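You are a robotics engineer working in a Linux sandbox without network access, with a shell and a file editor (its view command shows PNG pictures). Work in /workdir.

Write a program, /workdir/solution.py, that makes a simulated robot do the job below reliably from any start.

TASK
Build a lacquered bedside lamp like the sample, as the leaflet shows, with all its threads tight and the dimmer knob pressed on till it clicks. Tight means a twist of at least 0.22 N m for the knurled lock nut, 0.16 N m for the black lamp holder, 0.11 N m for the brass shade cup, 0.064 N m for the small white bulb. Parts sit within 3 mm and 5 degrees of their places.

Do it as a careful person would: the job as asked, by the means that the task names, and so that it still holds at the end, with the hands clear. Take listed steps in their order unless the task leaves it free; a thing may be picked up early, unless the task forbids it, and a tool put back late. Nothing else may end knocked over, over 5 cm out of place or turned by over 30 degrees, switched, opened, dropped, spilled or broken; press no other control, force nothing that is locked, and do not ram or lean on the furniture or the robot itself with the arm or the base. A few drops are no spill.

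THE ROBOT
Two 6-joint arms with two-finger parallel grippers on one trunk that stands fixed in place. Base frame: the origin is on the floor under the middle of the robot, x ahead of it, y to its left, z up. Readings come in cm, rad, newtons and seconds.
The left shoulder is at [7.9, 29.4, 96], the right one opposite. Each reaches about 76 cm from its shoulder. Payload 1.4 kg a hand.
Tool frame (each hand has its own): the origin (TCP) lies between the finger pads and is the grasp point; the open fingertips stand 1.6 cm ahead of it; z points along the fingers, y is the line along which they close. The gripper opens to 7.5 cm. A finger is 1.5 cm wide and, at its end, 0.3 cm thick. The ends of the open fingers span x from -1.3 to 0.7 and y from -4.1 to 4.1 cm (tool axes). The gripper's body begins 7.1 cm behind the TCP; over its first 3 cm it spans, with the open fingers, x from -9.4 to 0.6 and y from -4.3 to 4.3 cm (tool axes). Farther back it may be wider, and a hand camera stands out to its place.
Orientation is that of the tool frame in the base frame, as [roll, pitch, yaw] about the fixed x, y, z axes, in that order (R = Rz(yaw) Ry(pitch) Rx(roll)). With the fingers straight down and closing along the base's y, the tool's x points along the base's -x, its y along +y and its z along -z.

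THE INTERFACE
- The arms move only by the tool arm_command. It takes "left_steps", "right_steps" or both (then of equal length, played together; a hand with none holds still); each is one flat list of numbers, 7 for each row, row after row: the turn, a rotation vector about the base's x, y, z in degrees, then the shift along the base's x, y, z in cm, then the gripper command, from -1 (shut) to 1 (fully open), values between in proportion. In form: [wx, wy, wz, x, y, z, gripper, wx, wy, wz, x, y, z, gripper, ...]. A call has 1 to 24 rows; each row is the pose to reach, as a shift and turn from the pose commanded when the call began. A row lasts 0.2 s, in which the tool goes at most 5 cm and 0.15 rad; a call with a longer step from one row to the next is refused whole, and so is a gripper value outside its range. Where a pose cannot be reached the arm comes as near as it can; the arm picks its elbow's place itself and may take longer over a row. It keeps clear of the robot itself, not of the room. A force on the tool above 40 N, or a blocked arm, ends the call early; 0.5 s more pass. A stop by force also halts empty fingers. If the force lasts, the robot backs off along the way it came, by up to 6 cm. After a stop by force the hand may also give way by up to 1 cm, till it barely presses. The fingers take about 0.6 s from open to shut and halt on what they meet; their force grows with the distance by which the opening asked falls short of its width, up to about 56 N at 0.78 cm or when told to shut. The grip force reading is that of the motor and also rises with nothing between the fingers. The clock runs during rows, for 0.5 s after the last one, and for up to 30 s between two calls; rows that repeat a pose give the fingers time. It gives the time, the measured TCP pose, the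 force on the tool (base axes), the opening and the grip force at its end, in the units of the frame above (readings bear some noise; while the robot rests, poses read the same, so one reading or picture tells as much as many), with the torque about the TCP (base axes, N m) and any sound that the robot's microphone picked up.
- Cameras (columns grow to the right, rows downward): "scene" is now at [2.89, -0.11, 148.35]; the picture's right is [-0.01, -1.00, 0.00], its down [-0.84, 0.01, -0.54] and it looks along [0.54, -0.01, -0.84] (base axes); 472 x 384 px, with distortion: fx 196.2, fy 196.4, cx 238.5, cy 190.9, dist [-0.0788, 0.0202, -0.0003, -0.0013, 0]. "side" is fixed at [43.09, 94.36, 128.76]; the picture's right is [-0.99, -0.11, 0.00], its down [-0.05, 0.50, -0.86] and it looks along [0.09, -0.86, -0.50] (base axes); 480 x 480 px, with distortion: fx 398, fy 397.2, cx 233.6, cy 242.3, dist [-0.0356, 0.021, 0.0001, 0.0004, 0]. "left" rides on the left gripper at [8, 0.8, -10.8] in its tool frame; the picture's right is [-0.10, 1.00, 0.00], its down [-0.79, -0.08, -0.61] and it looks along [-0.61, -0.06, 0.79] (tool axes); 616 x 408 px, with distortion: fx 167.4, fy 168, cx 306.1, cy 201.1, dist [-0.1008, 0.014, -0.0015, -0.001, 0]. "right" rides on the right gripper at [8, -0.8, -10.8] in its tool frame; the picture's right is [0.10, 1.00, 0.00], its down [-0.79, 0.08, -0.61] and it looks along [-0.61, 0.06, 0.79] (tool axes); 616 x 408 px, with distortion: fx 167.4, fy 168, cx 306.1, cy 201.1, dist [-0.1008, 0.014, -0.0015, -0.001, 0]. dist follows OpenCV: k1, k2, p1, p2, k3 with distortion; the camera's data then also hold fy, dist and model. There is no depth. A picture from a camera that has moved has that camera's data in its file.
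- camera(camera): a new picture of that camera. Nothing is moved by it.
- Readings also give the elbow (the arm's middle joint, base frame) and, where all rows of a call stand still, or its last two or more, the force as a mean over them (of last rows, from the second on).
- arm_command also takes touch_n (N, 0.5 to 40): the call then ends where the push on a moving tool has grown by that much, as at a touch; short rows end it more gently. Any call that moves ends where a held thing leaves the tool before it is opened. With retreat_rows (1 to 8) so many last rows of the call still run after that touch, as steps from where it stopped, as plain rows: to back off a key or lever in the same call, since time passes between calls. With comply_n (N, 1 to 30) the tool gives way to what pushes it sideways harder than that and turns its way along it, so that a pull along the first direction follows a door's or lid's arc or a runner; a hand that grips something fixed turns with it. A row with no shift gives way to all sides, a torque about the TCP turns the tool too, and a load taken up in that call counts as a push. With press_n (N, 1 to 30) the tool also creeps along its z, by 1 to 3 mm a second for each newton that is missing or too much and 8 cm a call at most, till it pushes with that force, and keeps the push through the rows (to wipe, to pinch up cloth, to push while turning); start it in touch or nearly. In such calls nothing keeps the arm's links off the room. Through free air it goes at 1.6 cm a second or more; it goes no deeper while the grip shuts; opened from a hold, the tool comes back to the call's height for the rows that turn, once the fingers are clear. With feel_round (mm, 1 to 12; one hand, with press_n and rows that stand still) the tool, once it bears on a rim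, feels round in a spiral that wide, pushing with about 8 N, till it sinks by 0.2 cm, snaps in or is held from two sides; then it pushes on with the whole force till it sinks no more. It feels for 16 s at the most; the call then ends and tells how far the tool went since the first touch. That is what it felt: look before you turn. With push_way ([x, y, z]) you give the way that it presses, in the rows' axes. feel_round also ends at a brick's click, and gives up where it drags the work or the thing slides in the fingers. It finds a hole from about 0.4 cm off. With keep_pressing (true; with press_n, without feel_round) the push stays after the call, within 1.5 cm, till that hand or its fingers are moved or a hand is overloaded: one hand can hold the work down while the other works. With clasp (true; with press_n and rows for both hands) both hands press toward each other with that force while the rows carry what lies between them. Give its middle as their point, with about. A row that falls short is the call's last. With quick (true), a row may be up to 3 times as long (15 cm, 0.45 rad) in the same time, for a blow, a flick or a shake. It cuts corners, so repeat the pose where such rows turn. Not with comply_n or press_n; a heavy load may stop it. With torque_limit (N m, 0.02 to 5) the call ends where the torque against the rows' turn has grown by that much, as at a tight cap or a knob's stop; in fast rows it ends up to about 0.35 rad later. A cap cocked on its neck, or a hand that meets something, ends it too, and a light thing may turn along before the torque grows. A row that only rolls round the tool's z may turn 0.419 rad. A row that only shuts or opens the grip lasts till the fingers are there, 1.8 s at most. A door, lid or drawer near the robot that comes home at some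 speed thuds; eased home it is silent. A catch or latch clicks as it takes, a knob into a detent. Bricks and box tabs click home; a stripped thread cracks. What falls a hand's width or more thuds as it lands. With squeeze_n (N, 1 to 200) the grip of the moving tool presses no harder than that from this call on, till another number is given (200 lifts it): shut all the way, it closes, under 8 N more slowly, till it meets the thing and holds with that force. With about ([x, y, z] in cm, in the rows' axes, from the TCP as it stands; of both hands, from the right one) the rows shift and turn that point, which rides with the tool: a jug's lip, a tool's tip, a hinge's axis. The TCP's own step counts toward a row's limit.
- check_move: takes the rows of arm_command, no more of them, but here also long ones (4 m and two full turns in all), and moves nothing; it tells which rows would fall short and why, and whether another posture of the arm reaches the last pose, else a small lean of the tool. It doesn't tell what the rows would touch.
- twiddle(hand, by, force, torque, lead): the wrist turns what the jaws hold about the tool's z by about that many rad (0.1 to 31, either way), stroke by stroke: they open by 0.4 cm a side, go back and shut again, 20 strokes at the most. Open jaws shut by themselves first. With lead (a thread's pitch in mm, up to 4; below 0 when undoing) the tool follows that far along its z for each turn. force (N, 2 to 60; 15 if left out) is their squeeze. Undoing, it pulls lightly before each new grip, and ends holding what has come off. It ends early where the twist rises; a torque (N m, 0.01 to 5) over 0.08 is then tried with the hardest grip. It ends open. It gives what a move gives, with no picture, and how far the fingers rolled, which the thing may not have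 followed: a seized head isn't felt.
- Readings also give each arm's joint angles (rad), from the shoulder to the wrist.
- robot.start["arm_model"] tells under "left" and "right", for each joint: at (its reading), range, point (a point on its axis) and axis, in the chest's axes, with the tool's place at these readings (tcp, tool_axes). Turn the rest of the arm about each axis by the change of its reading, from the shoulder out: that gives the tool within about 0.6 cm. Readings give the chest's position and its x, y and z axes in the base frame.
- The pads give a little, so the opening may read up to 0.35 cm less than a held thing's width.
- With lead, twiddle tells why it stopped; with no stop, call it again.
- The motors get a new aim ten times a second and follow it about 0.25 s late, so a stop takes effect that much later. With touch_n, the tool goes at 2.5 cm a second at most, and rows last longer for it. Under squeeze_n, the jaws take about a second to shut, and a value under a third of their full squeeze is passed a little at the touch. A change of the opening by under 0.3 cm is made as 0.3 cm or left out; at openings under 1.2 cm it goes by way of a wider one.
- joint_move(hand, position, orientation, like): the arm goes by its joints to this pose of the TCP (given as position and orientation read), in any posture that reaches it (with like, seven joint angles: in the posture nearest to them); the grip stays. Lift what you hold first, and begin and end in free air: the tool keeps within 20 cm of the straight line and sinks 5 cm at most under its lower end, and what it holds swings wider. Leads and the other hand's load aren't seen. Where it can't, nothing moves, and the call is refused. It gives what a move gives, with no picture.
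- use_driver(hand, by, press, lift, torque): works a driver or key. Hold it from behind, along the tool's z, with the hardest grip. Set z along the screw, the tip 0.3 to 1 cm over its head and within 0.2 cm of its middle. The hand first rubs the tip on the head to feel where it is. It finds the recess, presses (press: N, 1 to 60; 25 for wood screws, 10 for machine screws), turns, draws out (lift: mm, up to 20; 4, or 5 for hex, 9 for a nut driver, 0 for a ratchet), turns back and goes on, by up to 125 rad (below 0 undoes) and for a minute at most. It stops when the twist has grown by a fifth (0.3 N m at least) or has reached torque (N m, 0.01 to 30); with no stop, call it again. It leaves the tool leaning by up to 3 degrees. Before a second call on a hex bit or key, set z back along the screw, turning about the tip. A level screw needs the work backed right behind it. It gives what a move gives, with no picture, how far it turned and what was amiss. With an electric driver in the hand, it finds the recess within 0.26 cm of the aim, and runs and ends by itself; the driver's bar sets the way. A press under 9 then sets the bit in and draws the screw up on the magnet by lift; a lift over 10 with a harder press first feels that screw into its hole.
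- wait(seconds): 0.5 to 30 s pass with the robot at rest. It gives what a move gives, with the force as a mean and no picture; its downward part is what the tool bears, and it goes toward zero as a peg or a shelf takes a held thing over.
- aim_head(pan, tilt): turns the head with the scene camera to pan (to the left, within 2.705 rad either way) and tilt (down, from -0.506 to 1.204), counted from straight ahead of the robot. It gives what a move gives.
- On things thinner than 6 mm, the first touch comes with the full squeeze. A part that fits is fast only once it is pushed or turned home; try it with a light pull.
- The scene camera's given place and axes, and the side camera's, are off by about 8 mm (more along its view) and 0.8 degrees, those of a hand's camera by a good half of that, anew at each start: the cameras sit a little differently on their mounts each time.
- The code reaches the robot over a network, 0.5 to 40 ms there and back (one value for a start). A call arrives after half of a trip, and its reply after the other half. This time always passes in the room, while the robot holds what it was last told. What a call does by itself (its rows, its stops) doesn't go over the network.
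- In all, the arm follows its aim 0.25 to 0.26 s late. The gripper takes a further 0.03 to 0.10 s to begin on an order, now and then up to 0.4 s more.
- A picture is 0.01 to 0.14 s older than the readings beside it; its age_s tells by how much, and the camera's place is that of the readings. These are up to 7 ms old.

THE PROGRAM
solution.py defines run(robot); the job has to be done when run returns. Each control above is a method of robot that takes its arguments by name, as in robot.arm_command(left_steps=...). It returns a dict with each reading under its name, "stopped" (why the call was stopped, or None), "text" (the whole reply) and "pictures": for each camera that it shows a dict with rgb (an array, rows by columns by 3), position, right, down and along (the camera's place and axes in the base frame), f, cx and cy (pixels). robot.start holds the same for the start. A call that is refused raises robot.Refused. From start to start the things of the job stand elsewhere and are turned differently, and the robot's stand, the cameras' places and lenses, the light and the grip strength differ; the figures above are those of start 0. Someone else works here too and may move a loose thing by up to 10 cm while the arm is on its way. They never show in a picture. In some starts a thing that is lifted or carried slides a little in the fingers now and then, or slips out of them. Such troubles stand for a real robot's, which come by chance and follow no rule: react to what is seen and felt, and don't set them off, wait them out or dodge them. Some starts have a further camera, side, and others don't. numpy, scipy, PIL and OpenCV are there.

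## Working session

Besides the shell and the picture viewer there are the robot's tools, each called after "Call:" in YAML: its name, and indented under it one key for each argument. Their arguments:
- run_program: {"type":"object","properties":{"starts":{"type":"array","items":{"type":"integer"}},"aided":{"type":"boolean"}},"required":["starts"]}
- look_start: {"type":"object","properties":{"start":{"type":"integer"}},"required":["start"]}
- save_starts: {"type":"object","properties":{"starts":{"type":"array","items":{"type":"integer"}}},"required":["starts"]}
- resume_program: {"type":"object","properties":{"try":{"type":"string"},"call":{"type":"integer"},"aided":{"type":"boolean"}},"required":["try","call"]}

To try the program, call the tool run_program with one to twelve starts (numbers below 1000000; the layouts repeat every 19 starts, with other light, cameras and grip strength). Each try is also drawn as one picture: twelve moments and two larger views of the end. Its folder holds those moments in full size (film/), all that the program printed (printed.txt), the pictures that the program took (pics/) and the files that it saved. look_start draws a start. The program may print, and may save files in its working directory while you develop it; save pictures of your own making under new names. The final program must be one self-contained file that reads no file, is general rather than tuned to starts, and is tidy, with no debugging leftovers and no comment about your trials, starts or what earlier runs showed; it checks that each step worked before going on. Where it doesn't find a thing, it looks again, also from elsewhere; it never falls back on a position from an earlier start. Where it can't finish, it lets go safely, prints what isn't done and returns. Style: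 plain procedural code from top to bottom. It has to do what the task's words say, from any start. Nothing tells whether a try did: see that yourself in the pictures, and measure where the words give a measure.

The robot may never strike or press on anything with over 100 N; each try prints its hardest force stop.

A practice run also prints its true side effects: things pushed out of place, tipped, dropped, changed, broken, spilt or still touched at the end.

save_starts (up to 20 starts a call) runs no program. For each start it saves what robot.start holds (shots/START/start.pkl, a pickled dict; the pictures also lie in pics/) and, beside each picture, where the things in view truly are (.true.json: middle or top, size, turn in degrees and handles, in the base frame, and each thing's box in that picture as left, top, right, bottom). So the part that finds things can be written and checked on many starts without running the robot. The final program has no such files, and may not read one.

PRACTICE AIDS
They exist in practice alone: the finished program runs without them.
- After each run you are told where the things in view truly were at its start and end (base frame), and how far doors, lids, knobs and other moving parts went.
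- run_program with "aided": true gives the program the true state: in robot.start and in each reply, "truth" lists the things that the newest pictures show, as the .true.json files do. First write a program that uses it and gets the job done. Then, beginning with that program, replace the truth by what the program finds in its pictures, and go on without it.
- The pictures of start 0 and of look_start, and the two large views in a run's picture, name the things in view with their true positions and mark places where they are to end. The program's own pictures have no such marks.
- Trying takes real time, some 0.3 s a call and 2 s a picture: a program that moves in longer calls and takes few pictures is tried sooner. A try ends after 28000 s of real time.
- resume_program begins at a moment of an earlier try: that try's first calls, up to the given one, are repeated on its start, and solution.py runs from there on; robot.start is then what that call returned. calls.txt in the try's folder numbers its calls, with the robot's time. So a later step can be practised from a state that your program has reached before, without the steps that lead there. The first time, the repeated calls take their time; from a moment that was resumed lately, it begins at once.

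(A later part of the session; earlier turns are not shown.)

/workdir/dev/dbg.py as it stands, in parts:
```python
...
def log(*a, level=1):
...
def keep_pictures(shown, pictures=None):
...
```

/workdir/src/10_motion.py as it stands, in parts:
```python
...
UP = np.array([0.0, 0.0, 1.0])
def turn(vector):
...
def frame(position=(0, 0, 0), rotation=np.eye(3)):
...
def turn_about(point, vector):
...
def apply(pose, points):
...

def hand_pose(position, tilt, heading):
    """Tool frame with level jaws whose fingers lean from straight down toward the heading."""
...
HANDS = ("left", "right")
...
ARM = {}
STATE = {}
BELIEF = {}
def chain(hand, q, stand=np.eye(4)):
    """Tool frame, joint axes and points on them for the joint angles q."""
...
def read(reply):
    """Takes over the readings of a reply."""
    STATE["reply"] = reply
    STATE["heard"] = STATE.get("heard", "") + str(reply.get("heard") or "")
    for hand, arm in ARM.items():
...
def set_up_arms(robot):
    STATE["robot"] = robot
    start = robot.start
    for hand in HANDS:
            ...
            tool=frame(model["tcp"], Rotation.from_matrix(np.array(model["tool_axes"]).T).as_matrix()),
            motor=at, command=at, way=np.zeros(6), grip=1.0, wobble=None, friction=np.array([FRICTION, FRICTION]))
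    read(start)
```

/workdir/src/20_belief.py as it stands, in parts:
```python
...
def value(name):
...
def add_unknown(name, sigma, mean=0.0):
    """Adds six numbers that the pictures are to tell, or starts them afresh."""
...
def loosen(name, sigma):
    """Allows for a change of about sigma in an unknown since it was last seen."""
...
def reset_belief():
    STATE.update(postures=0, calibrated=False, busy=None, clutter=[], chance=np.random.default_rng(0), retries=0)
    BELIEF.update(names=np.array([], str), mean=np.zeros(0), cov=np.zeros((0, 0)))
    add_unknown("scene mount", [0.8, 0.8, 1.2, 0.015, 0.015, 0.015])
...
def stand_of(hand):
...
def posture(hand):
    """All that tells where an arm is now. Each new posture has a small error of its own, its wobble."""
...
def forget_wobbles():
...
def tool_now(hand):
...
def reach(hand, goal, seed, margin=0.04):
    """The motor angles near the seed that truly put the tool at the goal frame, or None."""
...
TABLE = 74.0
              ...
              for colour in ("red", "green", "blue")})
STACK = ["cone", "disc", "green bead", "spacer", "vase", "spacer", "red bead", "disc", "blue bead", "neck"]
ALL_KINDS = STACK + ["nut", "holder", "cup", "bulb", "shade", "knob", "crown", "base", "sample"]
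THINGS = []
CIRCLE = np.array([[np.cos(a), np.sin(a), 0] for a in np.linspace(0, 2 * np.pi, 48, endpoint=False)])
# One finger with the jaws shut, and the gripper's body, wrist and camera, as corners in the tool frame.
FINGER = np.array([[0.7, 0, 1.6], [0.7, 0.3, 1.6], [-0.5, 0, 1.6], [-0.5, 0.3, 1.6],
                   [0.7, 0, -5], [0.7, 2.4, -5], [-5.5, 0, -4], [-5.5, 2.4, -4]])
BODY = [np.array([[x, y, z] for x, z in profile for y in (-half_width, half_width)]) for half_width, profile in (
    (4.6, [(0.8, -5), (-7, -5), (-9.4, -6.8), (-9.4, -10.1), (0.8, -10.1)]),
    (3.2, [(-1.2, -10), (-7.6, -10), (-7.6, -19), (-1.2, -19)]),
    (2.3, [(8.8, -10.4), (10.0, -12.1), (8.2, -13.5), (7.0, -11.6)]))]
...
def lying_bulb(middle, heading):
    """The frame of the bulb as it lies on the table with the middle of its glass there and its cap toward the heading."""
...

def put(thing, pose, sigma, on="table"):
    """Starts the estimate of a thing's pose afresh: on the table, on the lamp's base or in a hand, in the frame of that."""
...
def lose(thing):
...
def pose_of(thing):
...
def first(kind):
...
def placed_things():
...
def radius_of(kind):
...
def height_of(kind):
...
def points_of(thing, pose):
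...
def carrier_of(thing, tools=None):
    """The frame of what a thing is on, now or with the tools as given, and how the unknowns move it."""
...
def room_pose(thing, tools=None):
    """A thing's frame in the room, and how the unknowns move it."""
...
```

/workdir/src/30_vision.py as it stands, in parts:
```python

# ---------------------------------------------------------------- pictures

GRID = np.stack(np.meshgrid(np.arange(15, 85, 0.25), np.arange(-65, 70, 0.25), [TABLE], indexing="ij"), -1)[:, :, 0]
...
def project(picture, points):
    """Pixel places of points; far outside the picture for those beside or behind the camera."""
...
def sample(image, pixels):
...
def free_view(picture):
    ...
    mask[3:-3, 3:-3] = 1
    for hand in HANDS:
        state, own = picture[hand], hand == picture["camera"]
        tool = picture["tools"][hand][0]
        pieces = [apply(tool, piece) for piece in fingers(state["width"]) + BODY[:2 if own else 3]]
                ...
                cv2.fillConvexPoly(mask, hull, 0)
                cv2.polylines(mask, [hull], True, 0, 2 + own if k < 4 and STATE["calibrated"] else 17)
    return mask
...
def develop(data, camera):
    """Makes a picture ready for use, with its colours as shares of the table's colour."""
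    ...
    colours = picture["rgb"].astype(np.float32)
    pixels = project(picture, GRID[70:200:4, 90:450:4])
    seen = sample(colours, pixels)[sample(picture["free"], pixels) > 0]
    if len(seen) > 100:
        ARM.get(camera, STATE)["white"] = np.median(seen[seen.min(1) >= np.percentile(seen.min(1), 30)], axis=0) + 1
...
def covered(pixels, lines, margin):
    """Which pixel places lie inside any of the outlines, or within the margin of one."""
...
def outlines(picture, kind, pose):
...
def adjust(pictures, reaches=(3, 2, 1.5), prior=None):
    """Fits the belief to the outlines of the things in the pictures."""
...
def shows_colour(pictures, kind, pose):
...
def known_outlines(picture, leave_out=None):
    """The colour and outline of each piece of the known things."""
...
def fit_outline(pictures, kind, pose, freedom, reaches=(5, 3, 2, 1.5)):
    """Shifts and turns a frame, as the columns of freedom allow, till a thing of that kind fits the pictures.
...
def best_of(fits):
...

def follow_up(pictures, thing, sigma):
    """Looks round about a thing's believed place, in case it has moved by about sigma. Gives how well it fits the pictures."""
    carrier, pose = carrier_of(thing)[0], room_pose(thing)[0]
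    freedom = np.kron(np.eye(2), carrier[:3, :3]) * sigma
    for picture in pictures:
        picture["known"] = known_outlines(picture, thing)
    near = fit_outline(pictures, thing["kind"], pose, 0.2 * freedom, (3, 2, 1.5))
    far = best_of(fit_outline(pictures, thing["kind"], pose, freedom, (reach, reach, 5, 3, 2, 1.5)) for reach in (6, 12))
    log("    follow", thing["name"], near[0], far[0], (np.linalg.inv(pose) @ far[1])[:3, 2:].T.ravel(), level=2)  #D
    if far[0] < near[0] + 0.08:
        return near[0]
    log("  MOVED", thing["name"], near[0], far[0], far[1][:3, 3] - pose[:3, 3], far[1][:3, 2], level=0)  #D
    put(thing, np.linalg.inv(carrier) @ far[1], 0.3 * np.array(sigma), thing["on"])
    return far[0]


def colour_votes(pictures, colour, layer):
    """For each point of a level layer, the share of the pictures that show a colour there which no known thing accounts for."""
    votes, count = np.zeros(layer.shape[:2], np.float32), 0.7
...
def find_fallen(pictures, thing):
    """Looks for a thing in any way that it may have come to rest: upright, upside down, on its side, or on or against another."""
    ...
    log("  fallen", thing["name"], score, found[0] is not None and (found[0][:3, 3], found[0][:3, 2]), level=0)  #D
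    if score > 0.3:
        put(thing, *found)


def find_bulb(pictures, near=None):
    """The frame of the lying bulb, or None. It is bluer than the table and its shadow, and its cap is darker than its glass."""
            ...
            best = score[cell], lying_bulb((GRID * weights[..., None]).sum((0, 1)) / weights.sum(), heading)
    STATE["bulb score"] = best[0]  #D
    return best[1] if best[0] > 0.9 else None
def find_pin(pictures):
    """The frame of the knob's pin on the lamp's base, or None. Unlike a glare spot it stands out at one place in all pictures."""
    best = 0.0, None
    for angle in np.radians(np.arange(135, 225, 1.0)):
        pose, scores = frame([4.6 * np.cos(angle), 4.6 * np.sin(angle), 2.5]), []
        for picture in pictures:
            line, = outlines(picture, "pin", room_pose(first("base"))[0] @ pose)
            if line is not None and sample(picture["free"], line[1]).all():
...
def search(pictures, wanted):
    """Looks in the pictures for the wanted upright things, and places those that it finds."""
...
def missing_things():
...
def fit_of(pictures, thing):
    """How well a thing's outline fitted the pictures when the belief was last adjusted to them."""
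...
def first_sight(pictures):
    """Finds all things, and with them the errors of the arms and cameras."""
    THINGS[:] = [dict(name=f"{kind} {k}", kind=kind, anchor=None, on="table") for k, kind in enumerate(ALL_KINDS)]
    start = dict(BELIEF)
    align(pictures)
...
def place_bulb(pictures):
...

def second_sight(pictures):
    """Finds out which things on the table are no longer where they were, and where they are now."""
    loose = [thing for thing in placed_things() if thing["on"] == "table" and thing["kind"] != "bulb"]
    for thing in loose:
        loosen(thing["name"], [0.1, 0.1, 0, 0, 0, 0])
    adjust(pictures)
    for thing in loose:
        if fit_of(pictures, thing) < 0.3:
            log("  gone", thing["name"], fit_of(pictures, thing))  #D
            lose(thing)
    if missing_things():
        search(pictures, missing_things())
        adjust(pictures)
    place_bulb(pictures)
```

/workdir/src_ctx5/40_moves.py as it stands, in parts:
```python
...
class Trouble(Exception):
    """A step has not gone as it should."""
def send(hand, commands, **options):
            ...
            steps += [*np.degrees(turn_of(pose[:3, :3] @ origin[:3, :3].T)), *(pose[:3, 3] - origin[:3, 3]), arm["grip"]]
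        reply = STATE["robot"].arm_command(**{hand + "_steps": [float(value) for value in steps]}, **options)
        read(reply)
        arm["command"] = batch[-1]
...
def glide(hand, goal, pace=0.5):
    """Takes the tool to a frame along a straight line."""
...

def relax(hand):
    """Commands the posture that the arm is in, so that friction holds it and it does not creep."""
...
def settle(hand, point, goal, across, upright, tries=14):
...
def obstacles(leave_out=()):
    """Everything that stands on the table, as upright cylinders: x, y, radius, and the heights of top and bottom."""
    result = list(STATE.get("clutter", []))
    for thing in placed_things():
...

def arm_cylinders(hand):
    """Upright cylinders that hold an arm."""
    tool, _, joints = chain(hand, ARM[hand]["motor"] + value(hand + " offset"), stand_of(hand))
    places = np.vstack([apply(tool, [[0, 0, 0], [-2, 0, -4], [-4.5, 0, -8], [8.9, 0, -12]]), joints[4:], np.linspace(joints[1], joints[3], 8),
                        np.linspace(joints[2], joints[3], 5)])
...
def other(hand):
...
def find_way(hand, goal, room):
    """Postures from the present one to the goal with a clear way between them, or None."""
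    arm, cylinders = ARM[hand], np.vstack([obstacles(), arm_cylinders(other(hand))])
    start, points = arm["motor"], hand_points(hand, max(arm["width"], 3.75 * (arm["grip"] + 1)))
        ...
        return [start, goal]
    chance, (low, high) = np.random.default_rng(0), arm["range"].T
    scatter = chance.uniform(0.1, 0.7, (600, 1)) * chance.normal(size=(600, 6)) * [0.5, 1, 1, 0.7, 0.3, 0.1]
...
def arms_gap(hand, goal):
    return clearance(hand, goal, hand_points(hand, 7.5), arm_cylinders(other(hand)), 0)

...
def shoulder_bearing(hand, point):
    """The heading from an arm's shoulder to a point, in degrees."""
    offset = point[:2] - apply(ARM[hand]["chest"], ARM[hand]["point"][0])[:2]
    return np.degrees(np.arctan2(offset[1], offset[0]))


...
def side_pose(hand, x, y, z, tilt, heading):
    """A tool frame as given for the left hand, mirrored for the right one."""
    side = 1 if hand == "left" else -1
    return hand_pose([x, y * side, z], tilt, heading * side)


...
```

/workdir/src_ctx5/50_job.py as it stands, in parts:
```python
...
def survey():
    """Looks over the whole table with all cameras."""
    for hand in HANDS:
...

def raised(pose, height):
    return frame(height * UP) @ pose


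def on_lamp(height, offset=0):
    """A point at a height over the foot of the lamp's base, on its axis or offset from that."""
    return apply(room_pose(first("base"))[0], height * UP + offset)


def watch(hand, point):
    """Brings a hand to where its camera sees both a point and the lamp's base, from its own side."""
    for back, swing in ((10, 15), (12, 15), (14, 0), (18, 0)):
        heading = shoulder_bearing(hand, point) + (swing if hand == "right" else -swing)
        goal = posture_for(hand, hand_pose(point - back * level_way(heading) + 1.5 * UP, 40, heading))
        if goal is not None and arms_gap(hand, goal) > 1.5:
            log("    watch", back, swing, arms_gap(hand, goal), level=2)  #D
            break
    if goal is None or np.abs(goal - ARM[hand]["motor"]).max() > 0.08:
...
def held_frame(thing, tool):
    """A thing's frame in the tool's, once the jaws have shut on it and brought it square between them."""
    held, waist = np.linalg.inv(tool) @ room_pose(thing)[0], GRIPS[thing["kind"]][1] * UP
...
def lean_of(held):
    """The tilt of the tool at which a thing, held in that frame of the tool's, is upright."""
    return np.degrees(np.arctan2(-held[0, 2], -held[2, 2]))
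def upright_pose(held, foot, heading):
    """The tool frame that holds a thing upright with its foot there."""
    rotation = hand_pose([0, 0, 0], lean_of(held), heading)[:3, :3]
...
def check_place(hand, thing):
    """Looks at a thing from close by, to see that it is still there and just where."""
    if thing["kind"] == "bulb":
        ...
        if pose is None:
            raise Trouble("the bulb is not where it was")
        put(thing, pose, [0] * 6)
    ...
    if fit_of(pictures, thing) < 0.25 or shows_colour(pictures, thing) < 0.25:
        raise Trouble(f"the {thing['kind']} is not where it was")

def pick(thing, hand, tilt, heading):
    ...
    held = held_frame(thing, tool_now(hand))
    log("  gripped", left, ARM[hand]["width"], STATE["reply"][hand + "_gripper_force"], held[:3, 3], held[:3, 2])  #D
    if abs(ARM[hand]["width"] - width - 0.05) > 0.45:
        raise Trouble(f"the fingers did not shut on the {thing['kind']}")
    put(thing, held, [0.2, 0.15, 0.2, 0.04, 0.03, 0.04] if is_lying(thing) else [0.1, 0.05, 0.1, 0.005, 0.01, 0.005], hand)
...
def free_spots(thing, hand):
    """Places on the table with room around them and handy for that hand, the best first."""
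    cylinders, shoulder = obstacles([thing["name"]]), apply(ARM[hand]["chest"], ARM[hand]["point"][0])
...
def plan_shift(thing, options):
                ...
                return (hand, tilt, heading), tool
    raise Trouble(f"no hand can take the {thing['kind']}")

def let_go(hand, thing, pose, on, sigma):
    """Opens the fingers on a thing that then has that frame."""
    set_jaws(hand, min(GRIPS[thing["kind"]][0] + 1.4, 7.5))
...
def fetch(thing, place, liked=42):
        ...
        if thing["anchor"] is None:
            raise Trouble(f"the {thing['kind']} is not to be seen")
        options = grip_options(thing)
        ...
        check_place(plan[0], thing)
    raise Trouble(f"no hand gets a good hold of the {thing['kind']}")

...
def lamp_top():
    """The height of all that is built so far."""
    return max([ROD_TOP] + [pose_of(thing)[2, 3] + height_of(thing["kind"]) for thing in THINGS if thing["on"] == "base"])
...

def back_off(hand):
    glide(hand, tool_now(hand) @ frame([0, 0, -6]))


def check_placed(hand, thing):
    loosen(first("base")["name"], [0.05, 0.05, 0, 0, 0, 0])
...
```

```bash
cd /workdir && python3 - <<'E'
import re
def sub(path, old, new, count=1):
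    s=open(path).read()
    assert s.count(old)>=1, (path, old)
    open(path,'w').write(s.replace(old,new) if count==0 else s.replace(old,new,count))

B='src/20_belief.py'
sub(B,'''    STATE.update(postures=0, calibrated=False, busy=None, clutter=[], chance=np.random.default_rng(0), retries=0)
''','''    STATE.update(postures=0, calibrated=False, clutter=[])
    THINGS.clear()
''')
sub(B,'''    for hand in HANDS:
        add_unknown(hand + " offset"''','''    for hand in HANDS:
        ARM[hand]["wobble"] = None
        add_unknown(hand + " offset"''')
sub(B,'''STACK = ["cone", "disc", "green bead", "spacer", "vase", "spacer", "red bead", "disc", "blue bead", "neck"]
ALL_KINDS = STACK + ["nut", "holder", "cup", "bulb", "shade", "knob", "crown", "base", "sample"]
THINGS = []
''','''EITHER_WAY_UP = ("disc", "spacer", "red bead", "green bead", "blue bead", "nut", "cup", "shade", "knob")
# The parts in the order of building. Their levels, like all heights on the lamp, are counted from the foot of its base.
PARTS = [("cone", 2.5), ("disc", 4.3), ("green bead", 5.2), ("spacer", 7.0), ("vase", 7.8), ("spacer", 11.0), ("red bead", 11.8),
         ("disc", 13.6), ("blue bead", 14.5), ("neck", 16.3), ("nut", 17.7), ("holder", 18.75), ("cup", 20.0), ("bulb", 20.8),
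         ("shade", 20.4), ("crown", 27.5), ("knob", 2.6)]
ROD_TOP, HOLDER_TOP = 19.5, 22.2
THINGS = []
''')
sub(B,'''def put(thing, pose, sigma, on="table"):''','''def upside_down(kind, pose):
    return pose @ frame(height_of(kind) * UP, turn([0, np.pi, 0]))


def put(thing, pose, sigma, on="table"):''')
s=open(B).read()
s+='''

def on_lamp(height, offset=0):
    """A point at a height over the foot of the lamp's base, on its axis or offset from that."""
    return apply(room_pose(first("base"))[0], height * UP + offset)


def off_axis(pose):
    return np.linalg.norm((pose[:3, 3] - on_lamp(0))[:2])
'''
open(B,'w').write(s)

M='src/10_motion.py'
sub(M,'''    STATE["heard"] = STATE.get("heard", "") + str(reply.get("heard") or "")''','''    STATE["heard"] += str(reply.get("heard") or "")''')
sub(M,'''    STATE["robot"] = robot
''','''    STATE.update(robot=robot, heard="", busy=None, at_lamp=None, retries=0, chance=np.random.default_rng(0))
''')
sub(M,'''grip=1.0, wobble=None, friction''','''grip=1.0, friction''')
sub(M,'''def hand_pose(position''','''def raised(pose, height):
    return frame(height * UP) @ pose


def level_way(heading):
    return np.array([np.cos(np.radians(heading)), np.sin(np.radians(heading)), 0])


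def heading_of(way):
    return np.degrees(np.arctan2(way[1], way[0]))


def wrapped(angle):
    return (angle + 180) % 360 - 180


def hand_pose(position''')

V='src/30_vision.py'
sub(V,'''    pixels = project(picture, GRID[70:200:4, 90:450:4])
    seen = sample(colours, pixels)[sample(picture["free"], pixels) > 0]
''','''    pixels = project(picture, GRID[70:200:4, 90:450:4].reshape(-1, 3))
    bare = (sample(picture["free"], pixels)[0] > 0) & ~covered(pixels, [line for _, line in known_outlines(picture)], 3.0)
    seen = sample(colours, pixels)[0][bare]
''')
s=open(V).read()
a=s.index('def follow_up'); b=s.index('def colour_votes')
s=s[:a]+'''def follow_up(pictures, thing, sigma):
    """Looks round about a thing's believed place, in case it has moved by about sigma. Gives its new frame, or None."""
    kind, carrier, pose = thing["kind"], carrier_of(thing)[0], room_pose(thing)[0]
    freedom = np.kron(np.eye(2), carrier[:3, :3]) * sigma
    for picture in pictures:
        picture["known"] = known_outlines(picture, thing)
    doubtful = thing.get("fallen") and thing["on"] in HANDS and len(pictures) > 1 and kind not in EITHER_WAY_UP
    near = fit_outline(pictures, kind, pose, 0.2 * freedom, (3, 2, 1.5))
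    far = best_of(fit_outline(pictures, kind, start, freedom, (reach, reach, 5, 3, 2, 1.5))
                  for start in [pose] + [upside_down(kind, pose)] * bool(doubtful) for reach in (6, 12))
    log("    follow", thing["name"], near[0], far[0], (np.linalg.inv(pose) @ far[1])[:3, 2:].T.ravel(), level=2)  #D
    if far[0] > max(near[0] + 0.08, 0.25):
        log("  MOVED", thing["name"], near[0], far[0], far[1][:3, 3] - pose[:3, 3], far[1][:3, 2], level=0)  #D
        return np.linalg.inv(carrier) @ far[1]
    return None


'''+s[b:]
s=s.replace('''    if score > 0.3:
        put(thing, *found)
''','''    if score > 0.3:
        put(thing, *found)
        thing["fallen"] = True
''')
s=s.replace('''    for angle in np.radians(np.arange(135, 225, 1.0)):
        pose, scores = frame([4.6 * np.cos(angle), 4.6 * np.sin(angle), 2.5]), []
        for picture in pictures:
            line, = outlines(picture, "pin", room_pose(first("base"))[0] @ pose)''','''    for heading in np.arange(125, 235, 0.5):
        pose, scores = frame(4.7 * level_way(heading) + 2.5 * UP), []
        for picture in pictures:
            line, = outlines(picture, "pin", base @ pose)''')
s=s.replace('''    best = 0.0, None
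    for heading in np.arange(125''','''    best, base = (0.0, None), room_pose(first("base"))[0]
    for heading in np.arange(125''')
s=s.replace('''    THINGS[:] = [dict(name=f"{kind} {k}", kind=kind, anchor=None, on="table") for k, kind in enumerate(ALL_KINDS)]
''','''    THINGS[:] = [dict(name=f"{kind} {k}", kind=kind, level=level, anchor=None, on="table")
                 for k, (kind, level) in enumerate(PARTS + [("base", 0), ("sample", 0)])]
''')
a=s.index('def second_sight')
s=s[:a]+'''def second_sight(pictures):
    """Finds out which things on the table are no longer where they were, and where they are now."""
    before = [(thing, pose_of(thing)) for thing in placed_things() if thing["on"] == "table" and thing["kind"] != "bulb"]
    for thing, _ in before:
        loosen(thing["name"], [0.1, 0.1, 0, 0, 0, 0])
    adjust(pictures)
    for thing, _ in before:
        if fit_of(pictures, thing) < 0.3:
            log("  gone", thing["name"], fit_of(pictures, thing), level=0)  #D
            lose(thing)
    for thing in missing_things()[::-1]:
        if thing["level"]:
            find_fallen(pictures, thing)
        if thing["anchor"] is None and thing is not STATE["at_lamp"]:
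            search(pictures, [thing])
    for thing, pose in before:
        if thing["anchor"] is None:
            put(thing, pose, [0.3, 0.3, 0, 0, 0, 0])
    adjust(pictures)
    place_bulb(pictures)
'''
open(V,'w').write(s)

P='src/40_moves.py'
sub(P,'''        reply = STATE["robot"].arm_command(**{hand + "_steps": [float(value) for value in steps]}, **options)
''','''        try:
            reply = STATE["robot"].arm_command(**{hand + "_steps": [float(number) for number in steps]}, **options)
        except STATE["robot"].Refused as refusal:
            raise Trouble(f"a move was refused: {refusal}") from refusal
''')
sub(P,'''    offset = point[:2] - apply(ARM[hand]["chest"], ARM[hand]["point"][0])[:2]
    return np.degrees(np.arctan2(offset[1], offset[0]))
''','''    return heading_of(point - apply(ARM[hand]["chest"], ARM[hand]["point"][0]))


def hand_heading(hand):
    return wrapped(heading_of(tool_now(hand)[:3, 1]) - 90)


def side_of(hand):
    return 1 if hand == "left" else -1
''')
sub(P,'''    side = 1 if hand == "left" else -1
    return hand_pose([x, y * side, z], tilt, heading * side)
''','''    return hand_pose([x, y * side_of(hand), z], tilt, heading * side_of(hand))
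''')
sub(P,'''def arm_cylinders(hand):
    """Upright cylinders that hold an arm."""
    tool, _, joints = chain(hand, ARM[hand]["motor"] + value(hand + " offset"), stand_of(hand))
''','''def arm_cylinders(hand, q):
    """Upright cylinders that hold an arm in this posture."""
    tool, _, joints = chain(hand, q + value(hand + " offset"), stand_of(hand))
''')
sub(P,'''arm_cylinders(other(hand))])''','''arm_cylinders(other(hand), ARM[other(hand)]["motor"])])''')
sub(P,'''arm_cylinders(other(hand)), 0)''','''arm_cylinders(other(hand), ARM[other(hand)]["motor"]), 0)''')
sub(P,'''    result = list(STATE.get("clutter", []))''','''    result = list(STATE["clutter"])''')
sub(P,'''    chance, (low, high) = np.random.default_rng(0), arm["range"].T''','''    chance, (low, high) = STATE["chance"], arm["range"].T''')
sub(P,'''def relax(hand):''','''def back_off(hand):
    glide(hand, tool_now(hand) @ frame([0, 0, -6]))


def relax(hand):''')
E
mv src/50_job.py src_ctx5/50_job_ctx6.py
cat > src/50_pick.py <<'E'


# ---------------------------------------------------------------- looking

# Places of the left hand from which the table is looked over: x, y, z, tilt and heading.
VIEWS = [(36, 40, 97, 5, 5), (46, 36, 97, 20, -15), (46, 20, 98, 40, 15), (42, 9, 97, 20, -10), (33, 14, 97, 0, -45),
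         (46, 28, 99, 45, -40), (22, 42, 99, 10, -15)]
# By how much a thing may have moved unseen: on the table, between the fingers, and as it was let go on the lamp.
SHIFT, SLIDE, TOPPLE = [1.0, 1.0, 0, 0, 0, 0], [0.4, 0, 0.4, 0, 0.15, 0], [0.3, 0.3, 0.3, 0.1, 0.1, 0]


def whim(size):
    """Nothing at the first try; later something by chance, so that a step is not tried twice in just the same way."""
    return np.multiply(size, STATE["chance"].uniform(-1, 1, np.shape(size))) * (STATE["retries"] > 0)


def photograph(camera):
    return develop(STATE["robot"].camera(camera=camera)["pictures"][camera], camera)


def look(cameras, suspects=(), reaches=(4, 2.5, 1.5)):
    """Takes pictures and fits the belief to them. The suspects are things that may have moved, each with by how much."""
    forget_wobbles()
    pictures = [photograph(camera) for camera in cameras]
    before = dict(BELIEF)
    adjust(pictures, reaches)
    for thing, sigma in suspects:
        pose = follow_up(pictures, thing, sigma)
        if pose is not None:
            BELIEF.update(before)
            put(thing, pose, 0.3 * np.array(sigma), thing["on"])
            before = dict(BELIEF)
            adjust(pictures, reaches)
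    keep_pictures(pictures)  #D
    return pictures


def is_clear(hand, goal, room):
    return goal is not None and clearance(hand, goal, hand_points(hand, 7.5), obstacles()) > room


def survey():
    """Looks over the whole table with all cameras."""
    for hand in HANDS:
        park(hand)
    forget_wobbles()
    pictures = [photograph("scene")]
    for hand in HANDS:
        STATE["busy"], ARM[hand]["grip"] = hand, 1.0
        for view in VIEWS:
            goal = posture_for(hand, side_pose(hand, *(view + whim([3, 3, 0, 5, 10]))))
            if is_clear(hand, goal, 2.5):
                travel(hand, goal)
                pictures.append(photograph(hand))
        park(hand)
    (second_sight if STATE["calibrated"] else first_sight)(pictures)
    keep_pictures(pictures[:1], pictures)  #D


def watch(hand, point):
    """Brings a hand to where its camera sees both a point on the lamp and the lamp's base, from its own side."""
    point = np.r_[point[:2], np.clip(point[2], TABLE + 8, TABLE + 23)]
    for back, swing in ((10, 15), (12, 15), (14, 0), (18, 0)):
        heading = shoulder_bearing(hand, point) - swing * side_of(hand)
        goal = posture_for(hand, hand_pose(point - back * level_way(heading) + 1.5 * UP, 40, heading))
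        if is_clear(hand, goal, 1.0) and arms_gap(hand, goal) > 1.5:
            log("    watch", back, swing, arms_gap(hand, goal), level=2)  #D
            break
    if goal is None or np.abs(goal - ARM[hand]["motor"]).max() > 0.08:
        ARM[hand]["grip"] = 1.0
        travel(hand, goal)
        relax(hand)


# ---------------------------------------------------------------- choosing a grip

# For each kind: the width between the fingers, and the height over its foot of its waist, where the fingers take it.
GRIPS = {"cone": (5.6, 0.35), "disc": (4.7, 0.42), "red bead": (4.0, 0.9), "green bead": (4.0, 0.9), "blue bead": (4.0, 0.9),
         "spacer": (2.5, 0.4), "vase": (5.3, 1.2), "neck": (3.6, 0.4), "nut": (2.9, 0.43), "holder": (3.0, 0.8),
         "cup": (5.6, 0.8), "bulb": (2.65, 3.6), "shade": (4.9, 3.9), "crown": (5.5, 1.0), "knob": (1.9, 0.95)}
# The least and the best tilt of the tool for putting a thing on.
LEANS = {**dict.fromkeys(GRIPS, (20, 42)), "bulb": (47, 75), "shade": (24, 52), "crown": (24, 48), "knob": (45, 50)}


def waist_of(thing):
    return apply(room_pose(thing)[0], GRIPS[thing["kind"]][1] * UP)


def grip_pose(thing, tilt, heading):
    """The tool frame in which the fingertips reach a little past a thing's waist, but the hand keeps above what it rests on."""
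    waist, lowest = waist_of(thing), points_of(thing, room_pose(thing)[0])[:, 2].min()
    floor = TABLE if lowest < TABLE + 0.4 else lowest + 0.15 * (thing["on"] == "table")
    corner, middle = (0.7 if tilt > 0 else -0.5), 0.1 + 0.6 * np.tanh(tilt / 20)
    height = max(waist[2] - 0.6, floor + 0.13) + (corner - middle) * np.sin(np.radians(tilt))
    ahead = np.interp(tilt, [-30, 0, 45, 65], [-0.1, 0, 0.1, 0.45]) * level_way(heading)
    tool = hand_pose([*(waist + ahead)[:2], height], tilt, heading) @ frame([-middle, 0, -1.6])
    return raised(tool, max(0, 0.45 - body_height(tool)))


def body_height(tool):
    return apply(tool, np.vstack(BODY))[:, 2].min() - TABLE


def hover_height(thing):
    return points_of(thing, room_pose(thing)[0])[:, 2].max() - waist_of(thing)[2] + 3


def held_frame(thing, tool):
    """A thing's frame in the tool's, once the jaws have shut on it and brought it square between them."""
    held, waist = np.linalg.inv(tool) @ room_pose(thing)[0], GRIPS[thing["kind"]][1] * UP
    middle, axis = apply(held, waist) * [1, 0, 1], held[:3, 2] * [1, 0, 1]
    axis /= np.linalg.norm(axis)
    held = frame(middle, np.c_[np.cross([0, 1, 0], axis), [0, 1, 0], axis]) @ frame(-waist)
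    return upside_down(thing["kind"], held) if thing["kind"] in EITHER_WAY_UP and axis.sum() > 0 else held


def lean_of(held):
    """The tilt of the tool at which a thing, held in that frame of the tool's, is upright."""
    return np.degrees(np.arctan2(-held[0, 2], -held[2, 2]))


def upright_pose(held, foot, heading):
    """The tool frame that holds a thing upright with its foot there."""
    rotation = hand_pose([0, 0, 0], lean_of(held), heading)[:3, :3]
    rotation = turn(np.cross(rotation @ held[:3, 2], UP)) @ rotation
    return frame(foot - rotation @ held[:3, 3], rotation)


def lamp_top():
    """The height of all that is built so far."""
    return max([ROD_TOP] + [pose_of(thing)[2, 3] + height_of(thing["kind"]) for thing in THINGS if thing["on"] == "base"])


def approach_pose(hand, thing, held):
    """The tool frame in which a held thing is upright a little over where it goes on."""
    if thing["kind"] == "knob":
        return upright_pose(held, pin_top() + 1.5 * UP, heading_of(on_lamp(0) - pin_top()) - 15 * side_of(hand))
    return upright_pose(held, on_lamp(lamp_top() + 2), shoulder_bearing(hand, on_lamp(0)))


def pin_top():
    return apply(room_pose(first("pin"))[0], height_of("pin") * UP)


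def grip_options(thing):
    """The ways in which a hand may take a thing: a first cost, the lean that it gives, and hand, tilt, heading and opening."""
    kind, waist, axis, options = thing["kind"], waist_of(thing), room_pose(thing)[0][:3, 2], []
    for hand in HANDS:
        bearing = shoulder_bearing(hand, waist)
        bias = 0.3 * (hand != STATE["busy"]) + max(0, -bearing * side_of(hand) - 50) / 10 + whim(0.5)
        swings = np.arange(-96, 97, 12) if abs(axis[2]) > 0.9 else np.arange(-180, 180, 12)
        for heading in [*(bearing + swings), heading_of(axis), heading_of(-axis)]:
            skew, pitch = abs(axis @ level_way(heading + 90)), np.degrees(np.arctan2(axis @ level_way(heading), axis[2]))
            cost = bias + abs(wrapped(heading - bearing)) / 40 + 6 * skew + whim(0.4)
            for tilt in range(-42, 61, 3) if skew < (0.65 if kind == "bulb" else 0.2) else ():
                lean = (tilt + pitch + 45) % 180 - 45 if kind in EITHER_WAY_UP else wrapped(tilt + pitch)
                options += [(cost + extra, lean, (hand, tilt, heading, GRIPS[kind][0] + slack)) for extra, slack in ((0, 1.8), (0.8, 1.0))]
    return options


def strain(q):
    """What it costs that an arm is nearly stretched out in this posture; endless if there is none."""
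    return np.inf if q is None else 5 * max(0, 0.8 - q[2])


def grip_cost(thing, cylinders, hand, tilt, heading, opening):
    """What it costs that an arm is stretched or close to other things in this grip; endless where it cannot be."""
    tool = grip_pose(thing, tilt, heading)
    deep_enough = apply(tool, FINGER)[:, 2].min() < waist_of(thing)[2] - 0.1
    low = posture_for(hand, tool) if deep_enough and within_reach(hand, tool) else None
    if low is None:
        return np.inf
    gap = min(body_height(tool), clearance(hand, low, hand_points(hand, opening), cylinders, 0))
    if gap < 0.25 - 0.1 * STATE["retries"]:
        return np.inf
    return 4 * max(0, 1.2 - gap) + strain(reach(hand, raised(tool, hover_height(thing)), low))


def cheapest(options, further_cost, limit):
    """The option that costs least, though under the limit, once its further cost is added; or None."""
    best = None
    for cost, option in sorted(options, key=lambda each: each[0]):
        if cost >= limit:
            break
        cost += further_cost(*option)
        if cost < limit:
            limit, best = cost, option
    STATE["cost"] = limit  #D
    return best


def plan_grip(thing):
    """The grip with which a thing can best be put on straight away, or None."""
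    (least, best), cylinders = LEANS[thing["kind"]], obstacles([thing["name"]])

    def further_cost(hand, tilt, heading, opening):
        cost = grip_cost(thing, cylinders, hand, tilt, heading, opening)
        if cost < np.inf:
            tool = approach_pose(hand, thing, held_frame(thing, grip_pose(thing, tilt, heading)))
            turned = turn_about(on_lamp(0), -0.95 * UP) @ tool if thing["kind"] in THREADS else tool
            cost += max(strain(posture_for(hand, tool)), strain(posture_for(hand, turned)))
        return cost

    return cheapest([(cost + abs(lean - best) / 10, grip) for cost, lean, grip in grip_options(thing) if least < lean < 96],
                    further_cost, 5)


def free_spots(thing, hand):
    """Places on the table with room around them and handy for that hand, the best first."""
    cylinders, shoulder = obstacles([thing["name"]]), apply(ARM[hand]["chest"], ARM[hand]["point"][0])
    spots = np.array([[x, y, TABLE] for x in range(36, 55, 3) for y in range(-42, 43, 3)])
    gaps = (np.linalg.norm(spots[:, None, :2] - cylinders[:, :2], axis=2) - cylinders[:, 2]).min(1)
    costs = np.abs(np.linalg.norm((spots - shoulder)[:, :2], axis=1) - 39) / 4 - np.minimum(gaps, 9) + whim(np.ones(len(spots)))
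    return [spots[k] for k in np.argsort(costs) if gaps[k] > radius_of(thing["kind"]) + 2][:8]


def setting_pose(thing, held, spot, tilt, heading):
    """The tool frame in which a held thing is over a spot and it or the hand all but touches the table."""
    tool = hand_pose(spot, tilt, heading)
    lowest = min(points_of(thing, tool @ held)[:, 2].min(), apply(tool, FINGER)[:, 2].min())
    shift = (spot - apply(tool @ held, GRIPS[thing["kind"]][1] * UP)) * [1, 1, 0]
    return frame(shift + max(TABLE + 0.1 - lowest, 0.7 - body_height(tool)) * UP) @ tool


def resting_tilt(thing, lean):
    """The tilt of the tool at which a thing held with this lean would rest on the table: upright, or on its side for the bulb."""
    return lean - 90 * np.sign(lean) * (thing["kind"] == "bulb")


def plan_setting(thing, hand, held):
    """The tool frame in which a hand can best set a held thing down, so that it is handy next time; or None."""
    lean, cylinders, options = lean_of(held), obstacles([thing["name"]]), []
    level, points = resting_tilt(thing, lean), hand_points(hand, GRIPS[thing["kind"]][0] + 1.4)
    for tilt in {np.clip(level, -64, 80), *range(-64, 81, 8)}:
        drop = points_of(thing, setting_pose(thing, held, TABLE * UP, tilt, 0) @ held)[:, 2].min() - TABLE
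        for rank, spot in enumerate(free_spots(thing, hand)):
            for swing in range(-90, 91, 30):
                awkward = abs(wrapped(swing + 180 * (lean < 0))) / 30 if thing["kind"] == "bulb" else abs(swing) / 60
                options.append((abs(level - tilt) / 8 + drop + awkward + rank / 8, (spot, tilt, shoulder_bearing(hand, spot) + swing)))

    def further_cost(*setting):
        tool = setting_pose(thing, held, *setting)
        low = posture_for(hand, tool) if within_reach(hand, tool) else None
        return strain(reach(hand, raised(tool, 4), low)) if low is not None and clearance(hand, low, points, cylinders, 0) > 1 else np.inf

    setting = cheapest(options, further_cost, 20)
    log("  setting", thing["name"], hand, "lean", lean, setting, STATE["cost"])  #D
    return setting and setting_pose(thing, held, *setting)


def plan_shift(thing, leave_out=()):
    """The grip with which a thing can best be taken and set down elsewhere, or None."""
    cylinders, options = obstacles([thing["name"], *leave_out]), []
    for cost, lean, grip in grip_options(thing):
        level = resting_tilt(thing, lean)
        handy = abs(level) / 20 + 2 * (lean < 0) if thing["kind"] == "bulb" else abs(level - np.clip(level, -40, 52)) / 4
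        options.append((cost + handy + abs(grip[1] - 20) / 100, grip))
    return cheapest(options, lambda *grip: grip_cost(thing, cylinders, *grip), 40)


# ---------------------------------------------------------------- picking up and setting down

def come_down(hand, goal):
    """Brings the tool from just above onto a point, along the shoulder's arc."""
    tool, axes, points = chain(hand, ARM[hand]["motor"])
    arc = np.cross(axes[1], tool[:3, 3] - points[1])
    settle(hand, np.zeros(3), goal + 0.7 * arc / arc[2], 0.2, 0.3)
    settle(hand, np.zeros(3), goal, 0.17, 0.15)


def check_place(hand, thing):
    """Looks at a thing from close by, to see that it is still there and just where."""
    if (thing["kind"], thing["on"]) == ("bulb", "table"):
        near = waist_of(thing)
        lose(thing)
        pose = find_bulb(look([hand], reaches=(7, 4, 2.5, 1.5)), near)
        log("  bulb", STATE["bulb score"], near, pose is not None and (apply(pose, 3.6 * UP), heading_of(pose[:3, 2])))  #D
        if pose is None:
            raise Trouble("the bulb is not where it was")
        put(thing, pose, [0] * 6)
        return
    loosen(thing["name"], [0.1, 0.1, 0, 0, 0, 0])
    picture, = look([hand], [(thing, SHIFT)], (7, 4, 2.5, 1.5))
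    pose = room_pose(thing)[0]
    fit = fit_outline([picture], thing["kind"], pose, np.zeros((6, 6)), (1.5,))[0]
    hidden = covered(outlines(picture, thing["kind"], pose)[0][1], [line for _, line in picture["known"]], 2.0).mean()
    log("  hover", picture["match"].get(thing["name"]), fit, hidden, value(thing["name"])[:2], shows_colour([picture], thing["kind"], pose))  #D
    if hidden < 0.6 and fit < 0.15:
        raise Trouble(f"the {thing['kind']} is not where it was")


def grips(hand, thing):
    return ARM[hand]["grip"] < -0.99 and abs(ARM[hand]["width"] - GRIPS[thing["kind"]][0] - 0.05) < 0.45


def take_hold(hand, thing, squeeze):
    set_jaws(hand, 0, squeeze_n=squeeze)
    if not grips(hand, thing):
        log("  width", ARM[hand]["width"], level=0)  #D
        lose(thing)
        raise Trouble(f"the fingers did not shut on the {thing['kind']}")


def lift(hand, thing):
    """Lifts the held thing straight up, off the table or clear of the lamp."""
    pose = room_pose(thing)[0]
    height = on_lamp(lamp_top() + 1.5)[2] - pose[2, 3] if off_axis(pose) < 2 else 4
    glide(hand, raised(tool_now(hand), max(height, 0.5)))


def pick(thing, hand, tilt, heading, opening):
    """Takes a thing and lifts it. Tells whether it did; not if the thing is found to lie otherwise than thought."""
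    pose = room_pose(thing)[0]
    STATE["busy"], ARM[hand]["grip"] = hand, grip_for(opening)
    log("  pick", thing["name"], hand, tilt, heading - shoulder_bearing(hand, pose[:3, 3]), opening, STATE["cost"], pose[:3, 3], pose[:3, 2])  #D
    travel(hand, posture_for(hand, raised(grip_pose(thing, tilt, heading), hover_height(thing))))
    check_place(hand, thing)
    change = np.linalg.inv(pose) @ room_pose(thing)[0]
    if change[2, 2] < 0.93 or np.linalg.norm(apply(change, GRIPS[thing["kind"]][1] * UP) - GRIPS[thing["kind"]][1] * UP) > 2:
        return False
    glide(hand, raised(grip_pose(thing, tilt, heading), 0.7))
    picture, = look([hand], [(thing, SHIFT)] * (thing["kind"] != "bulb"))
    log("  low", picture["match"].get(thing["name"]), value(thing["name"])[:2])  #D
    come_down(hand, grip_pose(thing, tilt, heading)[:3, 3])
    take_hold(hand, thing, 25 if thing["kind"] in ("bulb", "shade") else 40)
    sigma = [0.1, 0.05, 0.1, 0.005, 0.01, 0.005] if abs(pose[2, 2]) > 0.99 else [0.2, 0.15, 0.2, 0.04, 0.03, 0.04]
    put(thing, held_frame(thing, tool_now(hand)), sigma, hand)
    STATE["at_lamp"] = None
    log("  gripped", ARM[hand]["width"], STATE["reply"][hand + "_gripper_force"], pose_of(thing)[:3, 3], pose_of(thing)[:3, 2])  #D
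    lift(hand, thing)
    picture, = look([hand])
    log("  lifted", picture["match"].get(thing["name"]), ARM[hand]["width"], value(thing["name"]))  #D
    return True


def let_go(hand, thing, pose, on, sigma):
    """Opens the fingers on a thing that then has that frame."""
    set_jaws(hand, GRIPS[thing["kind"]][0] + 1.4)
    put(thing, pose, sigma, on)


def set_down(hand, thing):
    """Sets a held thing down on a free spot of the table. One that is let go aslant has to be looked for again."""
    tool = plan_setting(thing, hand, pose_of(thing))
    if tool is None:
        raise Trouble(f"there is no place to set the {thing['kind']} down")
    STATE["at_lamp"] = None
    travel(hand, posture_for(hand, raised(tool, 4)))
    glide(hand, raised(tool, 0.7))
    come_down(hand, tool[:3, 3])
    pose = room_pose(thing)[0]
    if thing["kind"] == "bulb":
        let_go(hand, thing, lying_bulb(waist_of(thing), np.radians(heading_of(-pose[:3, 2]))), "table", [0] * 6)
    else:
        let_go(hand, thing, frame([*pose[:2, 3], TABLE]), "table", [0.2, 0.2, 0, 0, 0, 0])
        if pose[2, 2] < 0.95 or pose[2, 3] > TABLE + 1.5:
            lose(thing)
    glide(hand, raised(tool_now(hand), 4))


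def in_the_way(thing):
    """The neighbour that keeps the hands from a thing, and the grip with which it can be shifted."""
    loose = [each for each in placed_things() if each["level"] and each["on"] == "table" and each is not thing]
    for neighbour in sorted(loose, key=lambda each: np.linalg.norm(waist_of(each) - waist_of(thing)))[:4]:
        grip = plan_shift(thing, [neighbour["name"]]) and plan_shift(neighbour)
        if grip:
            return neighbour, grip
    raise Trouble(f"no hand can take the {thing['kind']}")


def fetch(thing):
    """Gets a thing into a hand that can put it on, by way of a handier place on the table if need be. Gives that hand."""
    for _ in range(7):
        if thing["anchor"] is None:
            raise Trouble(f"the {thing['kind']} is not to be seen")
        grip = plan_grip(thing)
        if grip:
            if pick(thing, *grip):
                return grip[0]
            continue
        grip = plan_shift(thing)
        shifted, grip = (thing, grip) if grip else in_the_way(thing)
        if pick(shifted, *grip):
            set_down(grip[0], shifted)
            if shifted["anchor"] is None:
                survey()
    raise Trouble(f"no hand gets a good hold of the {thing['kind']}")
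E
```

```text
(no output)
```

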